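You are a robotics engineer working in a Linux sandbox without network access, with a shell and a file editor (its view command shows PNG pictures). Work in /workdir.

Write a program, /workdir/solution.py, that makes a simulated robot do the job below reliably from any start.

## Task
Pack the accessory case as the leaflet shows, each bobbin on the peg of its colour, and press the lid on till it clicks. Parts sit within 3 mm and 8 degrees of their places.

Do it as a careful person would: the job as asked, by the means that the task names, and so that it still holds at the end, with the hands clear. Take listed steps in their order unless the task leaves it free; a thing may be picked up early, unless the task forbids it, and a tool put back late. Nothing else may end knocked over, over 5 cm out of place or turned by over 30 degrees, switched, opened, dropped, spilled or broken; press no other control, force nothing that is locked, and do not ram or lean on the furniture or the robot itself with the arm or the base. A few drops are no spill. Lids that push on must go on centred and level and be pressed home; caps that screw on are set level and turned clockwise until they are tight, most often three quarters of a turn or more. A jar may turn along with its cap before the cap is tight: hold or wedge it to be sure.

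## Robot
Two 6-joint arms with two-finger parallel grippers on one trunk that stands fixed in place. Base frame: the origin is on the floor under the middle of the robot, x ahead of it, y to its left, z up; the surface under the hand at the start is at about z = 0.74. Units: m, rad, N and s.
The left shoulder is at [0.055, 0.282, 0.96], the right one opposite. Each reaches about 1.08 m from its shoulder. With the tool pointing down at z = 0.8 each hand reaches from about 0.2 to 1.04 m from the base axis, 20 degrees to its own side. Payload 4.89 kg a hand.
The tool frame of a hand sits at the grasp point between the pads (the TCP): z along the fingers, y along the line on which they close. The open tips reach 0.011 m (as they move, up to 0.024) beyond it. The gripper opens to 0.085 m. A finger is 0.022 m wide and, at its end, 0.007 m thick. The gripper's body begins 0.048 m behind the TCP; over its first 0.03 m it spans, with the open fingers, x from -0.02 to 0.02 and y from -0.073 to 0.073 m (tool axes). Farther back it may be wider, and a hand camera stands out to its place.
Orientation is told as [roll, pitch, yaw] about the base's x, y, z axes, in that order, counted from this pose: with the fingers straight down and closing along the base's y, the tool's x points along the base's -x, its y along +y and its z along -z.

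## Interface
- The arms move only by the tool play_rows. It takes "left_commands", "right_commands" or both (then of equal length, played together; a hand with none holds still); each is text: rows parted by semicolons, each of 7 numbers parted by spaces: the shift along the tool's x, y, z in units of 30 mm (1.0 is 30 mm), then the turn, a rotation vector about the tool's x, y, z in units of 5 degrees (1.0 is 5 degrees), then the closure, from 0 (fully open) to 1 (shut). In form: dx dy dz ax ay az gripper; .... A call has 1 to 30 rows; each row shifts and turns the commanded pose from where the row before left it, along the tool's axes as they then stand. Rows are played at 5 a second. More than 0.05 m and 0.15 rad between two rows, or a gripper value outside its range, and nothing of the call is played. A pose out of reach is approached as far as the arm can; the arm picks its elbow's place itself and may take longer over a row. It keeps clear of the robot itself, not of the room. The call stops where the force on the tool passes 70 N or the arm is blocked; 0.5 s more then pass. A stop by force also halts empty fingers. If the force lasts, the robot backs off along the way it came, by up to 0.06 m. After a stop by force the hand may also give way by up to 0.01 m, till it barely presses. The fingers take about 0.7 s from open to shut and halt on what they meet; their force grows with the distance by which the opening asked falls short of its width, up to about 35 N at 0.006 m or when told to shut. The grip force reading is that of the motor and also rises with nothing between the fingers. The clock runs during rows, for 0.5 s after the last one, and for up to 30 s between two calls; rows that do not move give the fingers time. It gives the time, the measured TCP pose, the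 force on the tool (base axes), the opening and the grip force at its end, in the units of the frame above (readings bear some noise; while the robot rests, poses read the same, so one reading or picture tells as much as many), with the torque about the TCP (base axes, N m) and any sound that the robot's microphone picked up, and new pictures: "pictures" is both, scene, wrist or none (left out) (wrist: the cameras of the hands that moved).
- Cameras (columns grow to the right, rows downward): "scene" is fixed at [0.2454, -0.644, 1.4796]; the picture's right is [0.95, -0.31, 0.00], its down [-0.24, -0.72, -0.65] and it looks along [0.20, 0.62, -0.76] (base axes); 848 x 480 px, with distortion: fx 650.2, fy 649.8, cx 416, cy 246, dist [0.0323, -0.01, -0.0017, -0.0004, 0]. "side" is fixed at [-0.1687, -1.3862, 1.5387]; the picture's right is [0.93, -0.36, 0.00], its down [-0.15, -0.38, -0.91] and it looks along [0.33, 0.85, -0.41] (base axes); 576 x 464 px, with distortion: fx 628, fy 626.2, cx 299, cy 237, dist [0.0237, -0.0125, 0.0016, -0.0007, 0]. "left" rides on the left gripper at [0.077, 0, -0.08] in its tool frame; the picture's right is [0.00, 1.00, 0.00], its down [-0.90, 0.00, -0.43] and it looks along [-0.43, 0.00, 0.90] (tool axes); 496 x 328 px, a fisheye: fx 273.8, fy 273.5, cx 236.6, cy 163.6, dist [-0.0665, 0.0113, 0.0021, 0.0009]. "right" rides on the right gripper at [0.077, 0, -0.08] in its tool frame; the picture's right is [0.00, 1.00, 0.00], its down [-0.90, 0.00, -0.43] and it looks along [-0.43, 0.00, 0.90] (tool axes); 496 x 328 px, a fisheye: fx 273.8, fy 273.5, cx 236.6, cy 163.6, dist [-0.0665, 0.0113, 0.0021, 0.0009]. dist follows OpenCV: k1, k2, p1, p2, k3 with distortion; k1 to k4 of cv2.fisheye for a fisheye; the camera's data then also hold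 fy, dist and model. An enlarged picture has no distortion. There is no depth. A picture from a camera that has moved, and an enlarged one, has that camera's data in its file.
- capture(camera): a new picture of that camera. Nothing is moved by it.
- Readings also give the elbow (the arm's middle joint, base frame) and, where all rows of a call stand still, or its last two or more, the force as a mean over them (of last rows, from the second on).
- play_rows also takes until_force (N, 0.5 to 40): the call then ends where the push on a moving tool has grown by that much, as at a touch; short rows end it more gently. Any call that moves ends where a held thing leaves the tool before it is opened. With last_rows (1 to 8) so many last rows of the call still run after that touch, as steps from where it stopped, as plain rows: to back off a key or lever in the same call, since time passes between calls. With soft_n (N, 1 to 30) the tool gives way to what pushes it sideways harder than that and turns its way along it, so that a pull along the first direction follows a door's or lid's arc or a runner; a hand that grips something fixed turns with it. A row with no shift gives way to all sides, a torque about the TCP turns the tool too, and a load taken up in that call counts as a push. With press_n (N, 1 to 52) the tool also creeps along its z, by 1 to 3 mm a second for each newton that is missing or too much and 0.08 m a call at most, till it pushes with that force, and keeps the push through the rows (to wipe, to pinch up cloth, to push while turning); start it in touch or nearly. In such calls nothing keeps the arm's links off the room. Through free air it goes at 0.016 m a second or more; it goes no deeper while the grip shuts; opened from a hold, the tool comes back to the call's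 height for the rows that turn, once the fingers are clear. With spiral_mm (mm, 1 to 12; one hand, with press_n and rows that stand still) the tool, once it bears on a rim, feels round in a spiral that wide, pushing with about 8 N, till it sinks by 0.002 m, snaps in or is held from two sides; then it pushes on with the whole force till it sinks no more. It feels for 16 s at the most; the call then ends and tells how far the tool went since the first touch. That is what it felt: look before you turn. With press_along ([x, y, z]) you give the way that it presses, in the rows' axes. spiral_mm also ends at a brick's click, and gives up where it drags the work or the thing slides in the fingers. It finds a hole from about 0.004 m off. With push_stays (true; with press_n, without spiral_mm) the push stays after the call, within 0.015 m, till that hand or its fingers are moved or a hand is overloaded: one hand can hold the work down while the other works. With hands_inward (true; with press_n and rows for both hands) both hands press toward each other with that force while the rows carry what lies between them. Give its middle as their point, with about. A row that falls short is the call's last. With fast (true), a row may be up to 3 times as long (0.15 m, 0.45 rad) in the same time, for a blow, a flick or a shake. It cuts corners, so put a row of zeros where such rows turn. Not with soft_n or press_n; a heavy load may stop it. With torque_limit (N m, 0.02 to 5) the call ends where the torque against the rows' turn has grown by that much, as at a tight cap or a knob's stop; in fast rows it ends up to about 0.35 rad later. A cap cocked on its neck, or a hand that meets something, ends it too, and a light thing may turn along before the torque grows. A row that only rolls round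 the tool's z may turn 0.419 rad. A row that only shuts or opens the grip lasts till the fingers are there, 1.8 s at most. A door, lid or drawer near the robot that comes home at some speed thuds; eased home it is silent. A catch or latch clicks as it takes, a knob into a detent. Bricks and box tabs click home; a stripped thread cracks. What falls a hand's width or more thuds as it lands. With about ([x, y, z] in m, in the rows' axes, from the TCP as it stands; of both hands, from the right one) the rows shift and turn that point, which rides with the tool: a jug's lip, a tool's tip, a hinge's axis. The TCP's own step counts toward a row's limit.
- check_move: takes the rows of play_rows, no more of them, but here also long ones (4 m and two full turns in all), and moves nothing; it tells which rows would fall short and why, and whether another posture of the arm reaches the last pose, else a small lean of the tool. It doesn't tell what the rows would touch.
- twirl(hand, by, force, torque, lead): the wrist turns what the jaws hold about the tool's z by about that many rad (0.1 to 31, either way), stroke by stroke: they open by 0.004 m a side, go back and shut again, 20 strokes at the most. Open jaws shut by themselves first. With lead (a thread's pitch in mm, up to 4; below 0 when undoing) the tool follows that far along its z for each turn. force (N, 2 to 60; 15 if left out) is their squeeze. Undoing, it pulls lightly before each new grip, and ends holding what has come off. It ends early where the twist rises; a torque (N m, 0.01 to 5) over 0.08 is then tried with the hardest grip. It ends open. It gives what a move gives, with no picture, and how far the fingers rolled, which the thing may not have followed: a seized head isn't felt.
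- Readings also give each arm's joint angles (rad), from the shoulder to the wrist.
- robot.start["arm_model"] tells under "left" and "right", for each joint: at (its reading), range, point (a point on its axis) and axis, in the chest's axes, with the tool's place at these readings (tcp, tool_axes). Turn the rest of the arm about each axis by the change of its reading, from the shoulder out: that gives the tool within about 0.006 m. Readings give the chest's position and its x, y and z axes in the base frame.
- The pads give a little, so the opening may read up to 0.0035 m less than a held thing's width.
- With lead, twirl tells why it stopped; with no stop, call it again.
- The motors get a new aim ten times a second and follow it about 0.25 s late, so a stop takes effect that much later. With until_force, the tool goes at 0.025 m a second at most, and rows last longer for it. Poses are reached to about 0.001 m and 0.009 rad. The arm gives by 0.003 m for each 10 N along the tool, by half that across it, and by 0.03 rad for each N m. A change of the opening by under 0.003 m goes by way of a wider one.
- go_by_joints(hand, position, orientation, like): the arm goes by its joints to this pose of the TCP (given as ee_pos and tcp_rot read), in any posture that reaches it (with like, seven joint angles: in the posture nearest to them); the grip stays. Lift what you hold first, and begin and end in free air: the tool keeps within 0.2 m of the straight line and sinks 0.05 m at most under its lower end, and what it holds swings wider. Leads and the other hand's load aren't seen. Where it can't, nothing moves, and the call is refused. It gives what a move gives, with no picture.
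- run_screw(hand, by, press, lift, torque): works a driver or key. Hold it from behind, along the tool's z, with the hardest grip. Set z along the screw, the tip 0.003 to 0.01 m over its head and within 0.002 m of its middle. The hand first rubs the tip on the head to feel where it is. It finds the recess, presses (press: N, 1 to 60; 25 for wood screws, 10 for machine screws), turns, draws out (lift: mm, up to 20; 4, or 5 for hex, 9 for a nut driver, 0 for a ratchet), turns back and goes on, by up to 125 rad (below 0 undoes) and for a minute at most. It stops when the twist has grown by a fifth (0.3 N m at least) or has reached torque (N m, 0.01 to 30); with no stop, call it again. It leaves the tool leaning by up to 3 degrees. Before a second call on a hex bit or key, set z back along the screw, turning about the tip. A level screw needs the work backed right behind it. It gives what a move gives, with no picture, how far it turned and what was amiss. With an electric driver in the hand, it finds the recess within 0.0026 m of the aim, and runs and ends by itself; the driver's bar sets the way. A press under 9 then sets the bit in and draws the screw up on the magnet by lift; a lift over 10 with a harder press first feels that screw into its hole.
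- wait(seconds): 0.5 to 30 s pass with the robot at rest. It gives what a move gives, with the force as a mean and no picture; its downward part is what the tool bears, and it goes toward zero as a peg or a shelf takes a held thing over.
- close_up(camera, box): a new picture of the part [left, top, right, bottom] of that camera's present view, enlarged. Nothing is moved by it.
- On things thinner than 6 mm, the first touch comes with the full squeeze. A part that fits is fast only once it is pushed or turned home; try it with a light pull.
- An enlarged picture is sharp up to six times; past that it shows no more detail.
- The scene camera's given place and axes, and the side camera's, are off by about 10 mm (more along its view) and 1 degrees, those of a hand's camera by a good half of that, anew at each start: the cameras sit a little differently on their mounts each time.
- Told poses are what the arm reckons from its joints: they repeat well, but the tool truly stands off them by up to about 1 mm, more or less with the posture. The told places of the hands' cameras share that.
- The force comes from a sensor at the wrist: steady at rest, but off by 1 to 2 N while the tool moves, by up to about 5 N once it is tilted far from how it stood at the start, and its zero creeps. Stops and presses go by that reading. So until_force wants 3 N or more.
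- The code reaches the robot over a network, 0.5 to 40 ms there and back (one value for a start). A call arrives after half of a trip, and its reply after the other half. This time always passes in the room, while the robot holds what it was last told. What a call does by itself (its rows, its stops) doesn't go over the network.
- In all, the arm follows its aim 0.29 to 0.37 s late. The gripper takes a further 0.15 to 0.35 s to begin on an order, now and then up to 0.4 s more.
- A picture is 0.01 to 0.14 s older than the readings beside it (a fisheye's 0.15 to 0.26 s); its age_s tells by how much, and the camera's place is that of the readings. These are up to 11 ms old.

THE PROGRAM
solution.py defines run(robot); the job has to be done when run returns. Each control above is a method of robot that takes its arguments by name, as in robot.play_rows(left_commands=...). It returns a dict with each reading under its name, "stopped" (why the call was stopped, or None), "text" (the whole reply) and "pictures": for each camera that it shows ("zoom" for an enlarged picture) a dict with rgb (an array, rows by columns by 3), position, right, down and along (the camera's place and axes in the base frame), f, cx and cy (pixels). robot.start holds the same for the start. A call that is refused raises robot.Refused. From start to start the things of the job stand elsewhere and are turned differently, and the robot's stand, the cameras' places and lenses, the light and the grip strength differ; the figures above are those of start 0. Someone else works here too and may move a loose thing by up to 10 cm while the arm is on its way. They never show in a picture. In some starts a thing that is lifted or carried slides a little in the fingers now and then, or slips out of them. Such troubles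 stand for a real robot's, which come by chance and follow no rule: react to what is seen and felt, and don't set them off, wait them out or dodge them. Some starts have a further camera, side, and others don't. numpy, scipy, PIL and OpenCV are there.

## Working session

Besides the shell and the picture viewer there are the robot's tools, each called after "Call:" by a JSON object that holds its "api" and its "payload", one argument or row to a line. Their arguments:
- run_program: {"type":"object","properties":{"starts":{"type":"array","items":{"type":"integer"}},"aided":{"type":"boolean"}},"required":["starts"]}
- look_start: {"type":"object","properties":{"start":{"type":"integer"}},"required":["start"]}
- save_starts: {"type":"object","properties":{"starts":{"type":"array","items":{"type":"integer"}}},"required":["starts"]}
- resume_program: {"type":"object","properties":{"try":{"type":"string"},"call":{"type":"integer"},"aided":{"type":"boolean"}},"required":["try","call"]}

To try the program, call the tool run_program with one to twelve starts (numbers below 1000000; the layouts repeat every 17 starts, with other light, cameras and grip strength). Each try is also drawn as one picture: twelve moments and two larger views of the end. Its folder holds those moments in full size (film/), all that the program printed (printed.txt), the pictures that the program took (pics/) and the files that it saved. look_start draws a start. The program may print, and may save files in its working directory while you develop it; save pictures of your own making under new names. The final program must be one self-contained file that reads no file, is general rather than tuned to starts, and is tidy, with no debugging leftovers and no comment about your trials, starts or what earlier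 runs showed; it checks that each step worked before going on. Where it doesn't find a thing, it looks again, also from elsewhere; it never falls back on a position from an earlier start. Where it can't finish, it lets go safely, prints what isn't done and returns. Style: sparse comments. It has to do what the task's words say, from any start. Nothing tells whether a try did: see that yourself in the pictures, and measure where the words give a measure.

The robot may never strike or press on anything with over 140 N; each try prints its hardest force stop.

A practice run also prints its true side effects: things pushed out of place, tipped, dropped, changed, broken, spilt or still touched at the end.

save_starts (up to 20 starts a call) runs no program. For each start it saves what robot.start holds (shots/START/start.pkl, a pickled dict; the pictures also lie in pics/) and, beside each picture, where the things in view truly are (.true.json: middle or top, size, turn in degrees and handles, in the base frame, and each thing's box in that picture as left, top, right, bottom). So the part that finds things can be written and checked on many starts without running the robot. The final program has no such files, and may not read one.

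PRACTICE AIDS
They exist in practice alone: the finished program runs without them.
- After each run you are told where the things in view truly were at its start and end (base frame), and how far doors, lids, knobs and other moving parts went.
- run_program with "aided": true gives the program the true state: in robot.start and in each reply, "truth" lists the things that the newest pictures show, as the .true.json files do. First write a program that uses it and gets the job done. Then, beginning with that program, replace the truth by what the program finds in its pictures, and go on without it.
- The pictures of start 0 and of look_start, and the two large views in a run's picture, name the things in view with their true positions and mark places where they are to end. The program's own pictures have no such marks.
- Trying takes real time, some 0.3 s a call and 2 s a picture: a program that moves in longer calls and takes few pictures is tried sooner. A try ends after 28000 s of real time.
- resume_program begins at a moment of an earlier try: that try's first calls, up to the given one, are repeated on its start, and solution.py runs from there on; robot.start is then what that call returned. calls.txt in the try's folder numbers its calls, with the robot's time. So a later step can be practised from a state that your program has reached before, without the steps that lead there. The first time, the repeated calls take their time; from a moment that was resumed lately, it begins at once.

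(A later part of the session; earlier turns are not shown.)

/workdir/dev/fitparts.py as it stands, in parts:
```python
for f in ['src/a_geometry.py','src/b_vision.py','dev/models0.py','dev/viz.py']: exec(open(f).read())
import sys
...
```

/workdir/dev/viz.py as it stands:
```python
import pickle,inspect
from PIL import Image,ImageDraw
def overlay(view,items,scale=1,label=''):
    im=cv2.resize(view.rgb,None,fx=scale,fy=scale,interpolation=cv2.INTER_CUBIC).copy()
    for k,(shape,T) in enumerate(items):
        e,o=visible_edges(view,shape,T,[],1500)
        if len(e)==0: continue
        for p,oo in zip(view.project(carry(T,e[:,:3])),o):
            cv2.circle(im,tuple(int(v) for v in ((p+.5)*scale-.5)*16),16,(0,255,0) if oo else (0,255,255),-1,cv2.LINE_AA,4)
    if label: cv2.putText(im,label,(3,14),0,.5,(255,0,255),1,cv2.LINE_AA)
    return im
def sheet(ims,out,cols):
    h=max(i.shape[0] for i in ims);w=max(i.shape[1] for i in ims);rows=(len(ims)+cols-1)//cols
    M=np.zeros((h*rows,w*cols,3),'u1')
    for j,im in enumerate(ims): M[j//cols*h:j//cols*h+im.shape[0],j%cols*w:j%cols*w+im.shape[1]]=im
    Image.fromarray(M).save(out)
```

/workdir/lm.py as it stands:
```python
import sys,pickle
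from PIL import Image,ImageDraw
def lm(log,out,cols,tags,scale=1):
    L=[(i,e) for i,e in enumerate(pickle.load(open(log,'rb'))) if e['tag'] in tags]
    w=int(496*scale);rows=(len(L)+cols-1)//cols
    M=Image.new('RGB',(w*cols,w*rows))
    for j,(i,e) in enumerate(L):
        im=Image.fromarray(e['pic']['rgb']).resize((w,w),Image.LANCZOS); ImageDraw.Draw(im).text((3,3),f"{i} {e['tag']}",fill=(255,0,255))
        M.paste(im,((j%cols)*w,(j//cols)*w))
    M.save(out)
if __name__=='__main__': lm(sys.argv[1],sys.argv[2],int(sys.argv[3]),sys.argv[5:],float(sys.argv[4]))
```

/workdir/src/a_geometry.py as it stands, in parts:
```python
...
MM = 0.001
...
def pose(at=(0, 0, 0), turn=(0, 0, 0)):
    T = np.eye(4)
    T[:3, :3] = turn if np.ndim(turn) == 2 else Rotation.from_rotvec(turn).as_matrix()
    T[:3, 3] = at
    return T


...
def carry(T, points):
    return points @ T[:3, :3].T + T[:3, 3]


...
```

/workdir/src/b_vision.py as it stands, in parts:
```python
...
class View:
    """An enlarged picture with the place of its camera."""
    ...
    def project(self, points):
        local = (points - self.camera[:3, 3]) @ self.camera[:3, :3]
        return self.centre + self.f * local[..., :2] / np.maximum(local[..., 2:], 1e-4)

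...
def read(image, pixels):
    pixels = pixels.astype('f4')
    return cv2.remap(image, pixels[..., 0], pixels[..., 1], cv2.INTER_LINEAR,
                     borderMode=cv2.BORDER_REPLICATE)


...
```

```bash
cd /workdir; cat runs/*_start2/printed.txt | cut -c1-330
```

```text
move right [ 0.45 -0.5   1.05] err [0.1 0.3 0.3] [ 0. -2.  0.]
move left [0.6478 0.095  0.8705] err [ 0.7  0.1 -0.2] [ 2.  2. -0.]
arr 5.7 [0.6485, 0.0951, 0.8703] [0.002, 0.002, 0.0] [0.304, 0.562, 0.0, 1.566, 2.124, 1.573, 0.304] [-0.2, -0.1, -0.1]
   cam [0.5727 0.0947 0.9505] [ 4.280e-01  9.000e-04 -9.038e-01] [-3.e-04  1.e+00  8.e-04]
wait 6.7 [0.6485, 0.0953, 0.8706] [0.0, 0.002, 0.0] [0.304, 0.56, 0.0, 1.567, 2.128, 1.571, 0.304] [-0.1, -0.1, -0.6]
   cam [0.5724 0.0954 0.9509] [ 0.4292 -0.0018 -0.9032] [ 0.     1.    -0.002]
wait 7.7 [0.6485, 0.0953, 0.8706] [0.0, 0.002, 0.0] [0.304, 0.56, 0.0, 1.567, 2.126, 1.571, 0.304] [0.1, -0.4, -0.4]
   cam [0.5724 0.0954 0.9508] [ 0.4291 -0.0018 -0.9032] [ 0.      1.     -0.0019]
wait 8.8 [0.6485, 0.0953, 0.8706] [0.0, 0.002, 0.0] [0.304, 0.56, 0.0, 1.567, 2.126, 1.571, 0.304] [-0.2, -0.1, -0.5]
   cam [0.5724 0.0954 0.9508] [ 0.4292 -0.0018 -0.9032] [ 0.      1.     -0.0019]
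move left [0.6678 0.115  0.8705] err [-0.7  0.   0.2] [-2.  1.  0.]
arr 9.6 [0.6671, 0.115, 0.8707] [-0.002, 0.001, 0.0] [0.267, 0.576, 0.0, 1.541, 2.115, 1.569, 0.265] [0.3, -1.1, 0.2]
   cam [0.5914 0.1151 0.951 ] [ 0.4284 -0.0024 -0.9036] [-1.0e-04  1.0e+00 -2.7e-03]
wait 10.6 [0.6671, 0.1151, 0.8706] [0.0, 0.001, 0.0] [0.267, 0.576, 0.0, 1.541, 2.117, 1.571, 0.267] [-0.5, -0.5, -0.3]
   cam [0.5913 0.1151 0.9508] [ 0.4293 -0.0015 -0.9032] [-3.0e-04  1.0e+00 -1.8e-03]
wait 11.6 [0.6671, 0.1151, 0.8706] [0.0, 0.001, 0.0] [0.267, 0.576, 0.0, 1.541, 2.117, 1.571, 0.267] [-0.6, -0.6, 0.1]
   cam [0.5913 0.1151 0.9508] [ 0.4293 -0.0015 -0.9032] [-3.0e-04  1.0e+00 -1.8e-03]
wait 12.6 [0.6671, 0.1151, 0.8706] [0.0, 0.001, 0.0] [0.267, 0.576, 0.0, 1.541, 2.117, 1.571, 0.267] [-0.4, -0.7, -0.1]
   cam [0.5913 0.1151 0.9508] [ 0.4293 -0.0015 -0.9032] [-4.0e-04  1.0e+00 -1.8e-03]
x-.3 14.1 [0.6671, 0.1151, 0.8706] [0.0, 0.001, 0.0] [0.267, 0.576, 0.0, 1.541, 2.117, 1.571, 0.267] [-0.6, -0.4, -0.2]
x-.3 15.5 [0.6671, 0.1151, 0.8706] [0.0, 0.001, 0.0] [0.267, 0.576, 0.0, 1.541, 2.117, 1.571, 0.267] [-0.5, -0.3, -0.3]
   cam [0.5913 0.1151 0.9508] [ 0.4293 -0.0015 -0.9032] [-3.0e-04  1.0e+00 -1.8e-03]
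x-.3 16.9 [0.6671, 0.1151, 0.8706] [0.0, 0.001, 0.0] [0.267, 0.576, 0.0, 1.541, 2.117, 1.571, 0.267] [-0.7, -0.2, -0.3]
x-.3 18.4 [0.6663, 0.1152, 0.8704] [0.0, 0.001, 0.0] [0.267, 0.574, 0.0, 1.545, 2.117, 1.571, 0.267] [-0.4, -0.1, -0.4]
   cam [0.5902 0.1149 0.9507] [ 0.4289 -0.0015 -0.9033] [-4.0e-04  1.0e+00 -1.9e-03]
x-.3 19.8 [0.6663, 0.1152, 0.8704] [0.0, 0.001, 0.0] [0.267, 0.574, 0.0, 1.545, 2.117, 1.571, 0.267] [-0.5, 0.0, -0.4]
x-.3 21.3 [0.6663, 0.1152, 0.8704] [0.0, 0.001, 0.0] [0.267, 0.574, 0.0, 1.545, 2.117, 1.571, 0.267] [-0.1, -0.1, -0.4]
   cam [0.5902 0.1149 0.9507] [ 0.429  -0.0015 -0.9033] [-4.0e-04  1.0e+00 -1.9e-03]
x-.3 22.7 [0.6652, 0.1151, 0.8703] [0.0, 0.001, 0.0] [0.267, 0.572, 0.0, 1.548, 2.119, 1.571, 0.267] [0.2, 0.0, 0.0]
x-.3 24.1 [0.6652, 0.1151, 0.8703] [0.0, 0.001, 0.0] [0.267, 0.572, 0.0, 1.548, 2.119, 1.571, 0.267] [0.5, -0.3, 0.0]
   cam [0.5892 0.1151 0.9506] [ 0.4292 -0.0016 -0.9032] [-4.e-04  1.e+00 -2.e-03]
y+.3 25.6 [0.6652, 0.1151, 0.8703] [0.0, 0.001, 0.0] [0.267, 0.572, 0.0, 1.548, 2.119, 1.571, 0.267] [0.3, -0.4, 0.3]
y+.3 27.0 [0.6652, 0.1151, 0.8703] [0.0, 0.001, 0.0] [0.267, 0.572, 0.0, 1.548, 2.119, 1.571, 0.267] [0.1, -0.1, 0.0]
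y+.3 28.4 [0.6652, 0.1161, 0.8702] [0.0, 0.001, 0.0] [0.265, 0.571, 0.0, 1.55, 2.121, 1.571, 0.265] [-0.3, -0.6, -0.3]
y+.3 29.9 [0.6652, 0.1162, 0.8702] [0.0, 0.001, 0.0] [0.265, 0.571, 0.0, 1.55, 2.121, 1.571, 0.265] [-0.4, -0.4, -0.8]
y+.3 31.3 [0.6652, 0.1162, 0.8702] [0.0, 0.001, 0.0] [0.265, 0.571, 0.0, 1.55, 2.121, 1.571, 0.265] [-0.4, -0.4, -0.4]
y+.3 32.8 [0.6652, 0.1162, 0.8702] [0.0, 0.001, 0.0] [0.265, 0.571, 0.0, 1.55, 2.121, 1.571, 0.265] [-0.4, -0.2, -0.7]
y-.6 34.2 [0.6652, 0.1162, 0.8702] [0.0, 0.001, 0.0] [0.265, 0.571, 0.0, 1.55, 2.121, 1.571, 0.265] [-0.4, -0.4, -0.4]
y-.6 35.6 [0.6652, 0.1162, 0.8702] [0.0, 0.001, 0.0] [0.265, 0.571, 0.0, 1.55, 2.121, 1.571, 0.265] [-0.5, -0.4, -0.4]
y-.6 37.0 [0.6653, 0.1151, 0.8701] [0.0, 0.001, 0.0] [0.267, 0.572, 0.0, 1.548, 2.119, 1.571, 0.267] [-0.4, -0.1, -0.6]
y-.6 38.5 [0.6653, 0.1151, 0.8701] [0.0, 0.001, 0.0] [0.267, 0.572, 0.0, 1.548, 2.119, 1.571, 0.267] [-0.5, 0.1, -0.2]
yaw.15deg 39.9 [0.6653, 0.1151, 0.8701] [0.0, 0.001, 0.0] [0.267, 0.572, 0.0, 1.548, 2.119, 1.571, 0.267] [-0.4, -0.3, -0.2]
yaw.15deg 41.3 [0.6653, 0.1151, 0.8701] [0.0, 0.001, 0.0] [0.267, 0.572, 0.0, 1.548, 2.119, 1.571, 0.267] [-0.2, -0.2, -0.1]
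yaw.15deg 42.8 [0.6653, 0.115, 0.8701] [0.0, 0.002, -0.009] [0.267, 0.572, 0.0, 1.548, 2.119, 1.571, 0.258] [-0.6, -0.4, -0.1]
yaw.15deg 44.2 [0.6653, 0.1151, 0.8701] [0.0, 0.002, -0.009] [0.267, 0.572, 0.0, 1.548, 2.119, 1.571, 0.258] [-0.5, -0.6, -0.1]
yaw.15deg 45.6 [0.6653, 0.1151, 0.8701] [0.0, 0.002, -0.009] [0.267, 0.572, 0.0, 1.548, 2.119, 1.571, 0.258] [-0.5, -0.4, -0.3]
yaw.15deg 47.1 [0.6654, 0.115, 0.8701] [0.0, 0.002, -0.017] [0.267, 0.572, 0.0, 1.548, 2.119, 1.571, 0.25] [-0.6, -0.3, 0.0]
move left [0.62  0.245 0.787] err [-0.1 -0.2 -0.1] [ 3. -4.  0.]
STOP stopped in row 28 (left hand): the force on the tool changed by as much as was asked; the commanded pose now lies on the row's line, as far along as the tool got
touch 0 55.3 [0.6199, 0.2444, 0.7638] [0.002, -0.004, 0.0] [0.075, 0.576, 0.0, 1.909, 2.489, 1.573, 0.073] [0.0, 0.1, 1.0]
wait 56.3 [0.6199, 0.2444, 0.7638] [0.002, -0.004, 0.0] [0.075, 0.576, 0.0, 1.909, 2.489, 1.573, 0.075] [-0.3, -0.1, 0.7]
0.0852 -0.1]
right_wrist_torque: [0.01, -0.01, 0.01]
right_width: 0.0852
right_grip_force: 0.0
right_joint angles: [-0.546, -0.26, 0.0, 2.033, 1.773, 1.571, -0.546]
right_elbow: [-0.0302, -0.3569, 1.371]
chest position: [0.0002, -0.0001, 0.96]
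chest axes: [[1.0, 0.0, 0.0], [0.0, 1.0, 0.0], [0.0, 0.0, 1.0]]
  +1 57.8 [0.62, 0.2444, 0.7637] [0.0, -0.003, 0.0] [0.073, 0.578, 0.0, 1.909, 2.489, 1.571, 0.073] [0.1, -0.3, 2.8]
  +1 59.2 [0.62, 0.2444, 0.7636] [0.0, -0.002, 0.0] [0.073, 0.578, 0.0, 1.909, 2.489, 1.571, 0.073] [-0.6, 0.2, 5.4]
move left [0.62  0.245 0.787] err [ 0.3  0.4 -2. ] [ 3. -3.  0.]
move left [0.62  0.245 0.787] err [-0.4 -0.5 -0.2] [-4.  2.  0.]
STOP stopped in row 18 (left hand): the force on the tool changed by as much as was asked; the commanded pose now lies on the row's line, as far along as the tool got
touch 0.3 66.2 [0.6197, 0.2444, 0.7718] [-0.002, 0.002, 0.0] [0.073, 0.56, 0.0, 1.904, 2.463, 1.569, 0.073] [-0.3, -0.1, 0.8]
wait 67.2 [0.6197, 0.2444, 0.7718] [-0.004, 0.002, 0.0] [0.073, 0.56, 0.0, 1.904, 2.464, 1.567, 0.072] [0.0, -0.2, 0.6]
0.0595 
  +1 68.7 [0.6197, 0.2443, 0.7717] [-0.002, 0.002, 0.0] [0.073, 0.562, 0.0, 1.904, 2.464, 1.569, 0.073] [-0.6, -0.5, 2.7]
  +1 70.1 [0.6197, 0.2443, 0.7717] [-0.002, 0.002, 0.0] [0.073, 0.562, 0.0, 1.904, 2.464, 1.569, 0.073] [-1.5, -0.1, 5.4]
move left [0.62  0.245 0.787] err [-0.2  0.3 -2.3] [-4.  2.  0.]
move left [0.62  0.245 0.787] err [-0.3  0.2 -0.2] [ 3. -4.  0.]
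STOP stopped in row 15 (left hand): the force on the tool changed by as much as was asked; the commanded pose now lies on the row's line, as far along as the tool got
touch 0.6 76.4 [0.6201, 0.2453, 0.7761] [0.002, -0.004, 0.0] [0.073, 0.552, 0.0, 1.906, 2.461, 1.574, 0.073] [0.4, -0.2, 0.3]
wait 77.4 [0.6201, 0.2453, 0.7761] [0.003, -0.004, 0.0] [0.073, 0.552, 0.0, 1.906, 2.463, 1.574, 0.073] [0.1, -0.3, -0.1]
0.0345 
  +1 78.8 [0.6201, 0.2453, 0.776] [0.002, -0.004, 0.0] [0.073, 0.553, 0.0, 1.906, 2.461, 1.573, 0.072] [-0.1, -0.1, 2.5]
  +1 80.3 [0.6202, 0.2453, 0.776] [0.002, -0.002, 0.0] [0.072, 0.553, 0.0, 1.906, 2.461, 1.573, 0.072] [-1.2, 0.1, 5.0]
move left [0.62  0.245 0.787] err [-0.2  0.4 -2. ] [ 3. -4.  0.]
move left [0.62  0.245 0.787] err [ 0.7 -0.3  0.2] [-4.  2.  0.]
STOP stopped in row 13 (left hand): the force on the tool changed by as much as was asked; the commanded pose now lies on the row's line, as far along as the tool got
touch 0.75 86.3 [0.6199, 0.2439, 0.777] [-0.004, 0.002, 0.0] [0.073, 0.552, 0.0, 1.901, 2.45, 1.567, 0.073] [0.1, -0.5, 0.6]
wait 87.3 [0.6199, 0.2439, 0.7771] [-0.004, 0.002, 0.0] [0.073, 0.552, 0.0, 1.902, 2.452, 1.567, 0.073] [0.2, -0.4, 0.1]
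0.0212 
  +1 88.8 [0.6199, 0.2438, 0.777] [-0.002, 0.002, 0.0] [0.073, 0.552, 0.0, 1.901, 2.452, 1.569, 0.073] [-0.4, -0.4, 2.2]
  +1 90.2 [0.62, 0.244, 0.777] [-0.004, 0.004, 0.0] [0.073, 0.553, 0.0, 1.901, 2.45, 1.567, 0.073] [-3.1, -1.6, 5.5]
move left [0.62  0.245 0.787] err [ 0.   0.4 -2. ] [ 3. -4.  0.]
move left [0.62  0.245 0.787] err [ 0.   0.5 -0.1] [-2.  1.  0.]
STOP stopped in row 13 (left hand): the force on the tool changed by as much as was asked; the commanded pose now lies on the row's line, as far along as the tool got
touch 0.9 96.2 [0.6198, 0.2452, 0.7773] [-0.002, 0.001, 0.0] [0.072, 0.552, 0.0, 1.902, 2.45, 1.569, 0.072] [-0.5, 0.1, 0.9]
wait 97.2 [0.6198, 0.2452, 0.7773] [-0.002, 0.001, 0.0] [0.072, 0.552, 0.0, 1.902, 2.45, 1.569, 0.072] [-0.4, -0.2, 0.2]
0.0088 
  +1 98.7 [0.6198, 0.2452, 0.7773] [-0.002, 0.001, 0.0] [0.072, 0.552, 0.0, 1.902, 2.452, 1.569, 0.072] [-0.7, 0.1, 2.8]
  +1 100.1 [0.6198, 0.2452, 0.7773] [-0.002, 0.001, 0.0] [0.072, 0.552, 0.0, 1.902, 2.452, 1.569, 0.072] [-1.2, 0.0, 5.4]
move left [0.62  0.245 0.787] err [ 0.3 -0.4 -1.9] [-2.  1.  0.]
move left [0.62  0.245 0.95 ] err [ 0.2 -0.5 -0.4] [ 4.  4. -0.]
move left [0.55 0.25 1.08] err [-0.7 -0.2 -0.4] [ 0. -5.  0.]
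move left [ 0.55 -0.05  1.08] err [0.6 0.  0.2] [ 2.  2. -0.]
move left [0.7  0.05 1.1 ] err [0.  0.8 0.2] [ 2.  2. -0.]
move left [0.45 0.5  1.05] err [-0.5 -1.3 -3.1] [-3.  0.  0.]
move right [ 0.6184 -0.167   0.9727] err [-0.6  0.7 -0.1] [ 1. -2.  2.]
move right [ 0.5772 -0.1892  0.9789] err [-0.3 -0.2 -0.1] [-1.7  1.  -3.2]
move right [ 0.4423 -0.167   0.9052] err [ 0.2 -0.4  0.2] [ 2.6  1.6 -0.5]
move right [ 0.5395 -0.3058  0.9052] err [-0.1  0.5  0.7] [ 2.6 -2.8  1.3]
move right [ 0.495  -0.0538  0.9052] err [ 0.3 -0.1 -1. ] [-4.1 -3.5 -0.3]
move right [0.6081 0.055  0.9313] err [ 0.   0.1 -0.6] [4. 5. 2.]
move right [0.651  0.055  0.9288] err [ 0.2  0.  -0.5] [-4.8 -3.8 -5.7]
move right [0.62   0.0431 0.9313] err [-0.2  0.1  0.3] [-2.   7.   5.2]
move right [0.614  0.0653 0.9313] err [ 0.1 -0.5  0.2] [ 6.3 -1.  -1.8]
move right [0.5397 0.055  0.9109] err [-0.4  0.4  0.3] [-3.6 -5.7 -1.7]
move right [ 0.5  -0.25  1.05] err [ 1.6 -0.1 -1. ] [ 4. -2.  7.]
move right [ 0.5  -0.15  1.05] err [ 0.2 -0.4  0.6] [-3.4  2.1 -9.3]
move left [0.5  0.15 1.05] err [0.4 0.8 1.2] [-3.  0.  0.]
move left [0.5  0.15 1.05] err [-0.2 -0.4 -0.6] [2.  0.  3.2]
move left [0.5  0.15 1.05] err [ 0.  -0.4  0.5] [ 2.  -0.  -5.8]
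{'stopped': None, 'text': 'every row is in reach', 'every row is in reach': '', 'truth': [{'name': 'plastic bobbin', 'centre': [0.49, 0.095, 0.767], 'size': [0.02, 0.02, 0.012], 'yaw': -90.0, 'tilt': 0, 'foot_top_z': [0.761, 0.773]}, {'name': 'plastic bobbin', 'centre': [0.49, 0.035, 0.767], 'size': [0.02, 0.02, 0.012], 'yaw': -
{'stopped': None, 'text': 'every row is in reach', 'every row is in reach': '', 'truth': [{'name': 'plastic bobbin', 'centre': [0.49, 0.095, 0.767], 'size': [0.02, 0.02, 0.012], 'yaw': -90.0, 'tilt': 0, 'foot_top_z': [0.761, 0.773]}, {'name': 'plastic bobbin', 'centre': [0.49, 0.035, 0.767], 'size': [0.02, 0.02, 0.012], 'yaw': -
```

```bash
cd /workdir; R=runs/004_start2; python3 lm.py $R/log.pkl view/a.png 4 .9 lid handle; python3 lm.py $R/log.pkl view/b.png 3 1 leaflet hand; python3 - <<'EOF'
import re
t=open('/workdir/runs/004_start2/printed.txt').read()
print(t.count('every row is in reach'))
EOF
```

```text
4
```

View /workdir/view/a.png

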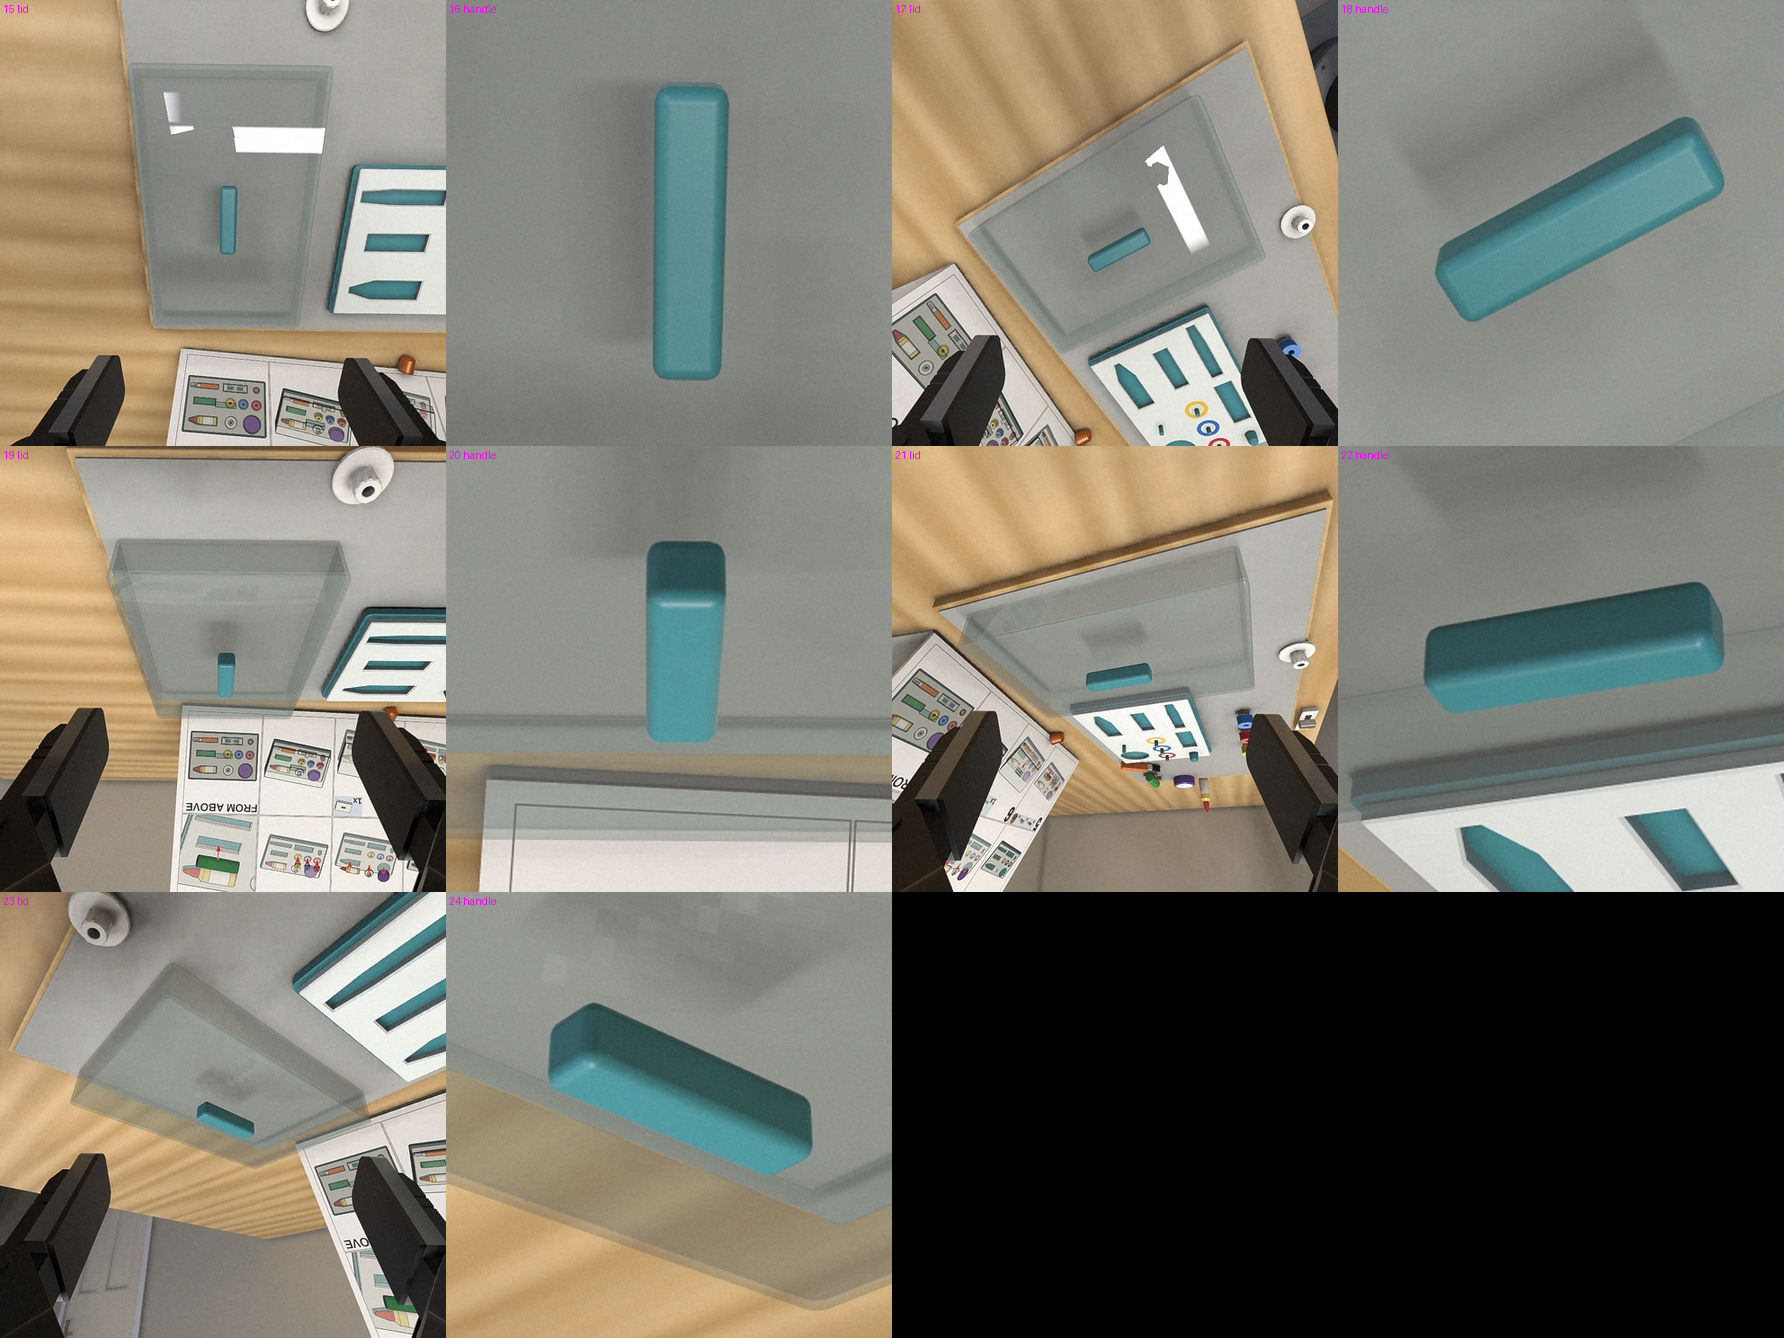

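View /workdir/view/b.png

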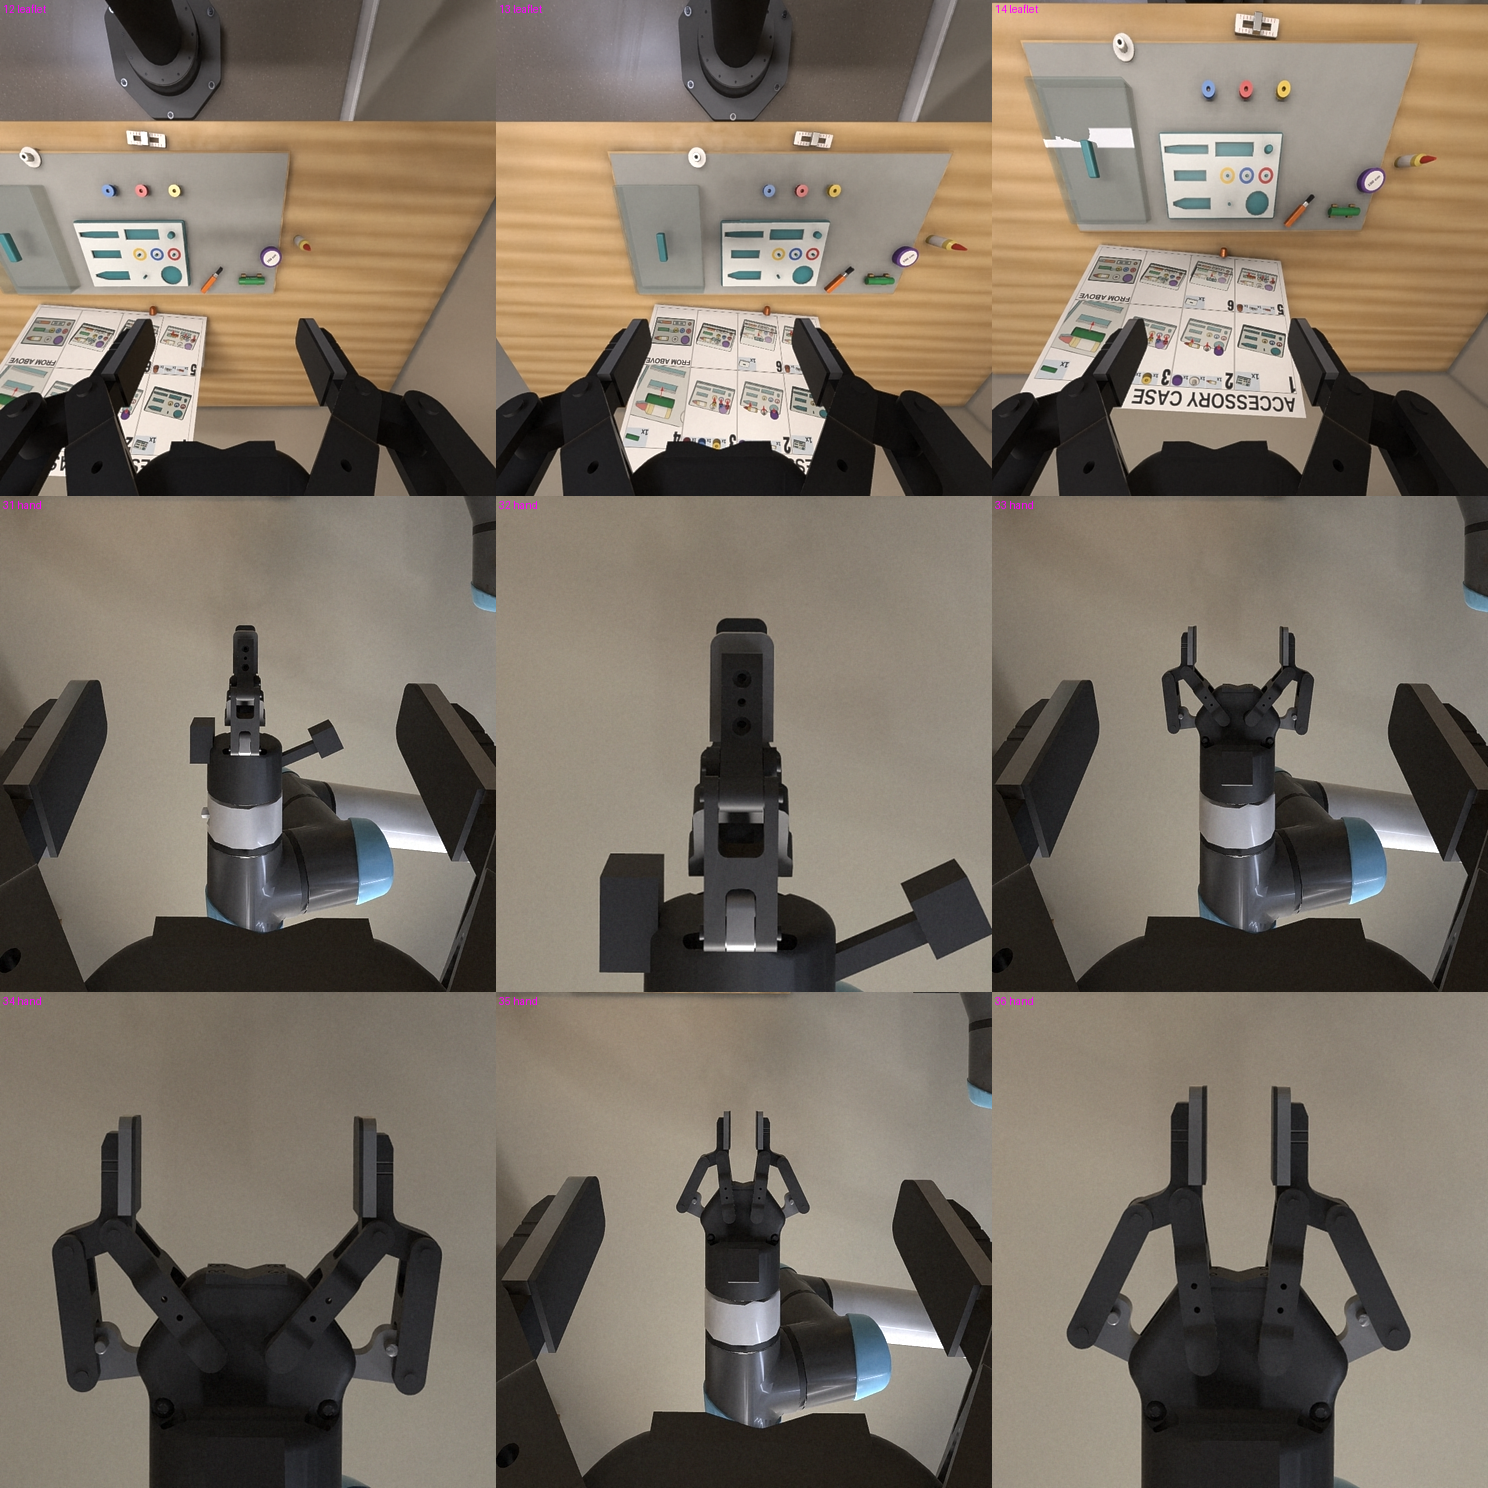

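```bash
cd /workdir; cat > dev/grip.py <<'EOF'
for f in ['src/a_geometry.py','src/b_vision.py','dev/viz.py']: exec(open(f).read())
L=pickle.load(open('runs/004_start2/log.pkl','rb'))
def mk(e,he=np.eye(4)):
    p=e['pic'];A=Rotation.from_matrix(np.stack([p['right'],p['down'],p['along']],1)).as_matrix()
    return View(p,pose(p['position'],A)@he,np.array([.97,1,1.03]))
def rect(e,ax,u0,u1,z0,z1,res):
    v=mk(e);T=pose(*e['other'])
    U,Zz=np.meshgrid(np.arange(u0,u1,res),np.arange(z0,z1,res))
    P=np.zeros(U.shape+(3,));P[...,ax]=U;P[...,2]=Zz
    im=read(np.uint8(255*(v.rgb/255)**.6),v.project(carry(T,P*MM))).copy()
    st=10 if res<.3 else 20
    for u in range(-200,200,st):
        x=int((u-u0)/res);cv2.line(im,(x,0),(x,2000),(255,0,255) if u==0 else (120,160,120));cv2.putText(im,str(u),(x+1,10),0,.33,(255,255,0))
    for z in range(-400,100,st):
        y=int((z-z0)/res);cv2.line(im,(0,y),(2000,y),(255,0,255) if z==0 else (120,160,120));cv2.putText(im,str(z),(0,y-1),0,.33,(255,255,0))
    return im
sheet([rect(L[34],1,-85,85,-110,40,.25),rect(L[36],1,-85,85,-110,40,.25),rect(L[31],0,-100,180,-320,40,.45),rect(L[32],0,-70,110,-130,40,.25)],'view/a.png',2)
print(L[36]['other'])
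EOF
python3 dev/grip.py
```

```text
(array([0.5   , 0.1496, 1.0505]), array([[-5.79628275e-03, -9.99983201e-01,  1.15925809e-05],
       [-9.99981201e-01,  5.79629434e-03,  1.99996507e-03],
       [-1.99999867e-03,  0.00000000e+00, -9.99998000e-01]]))
```

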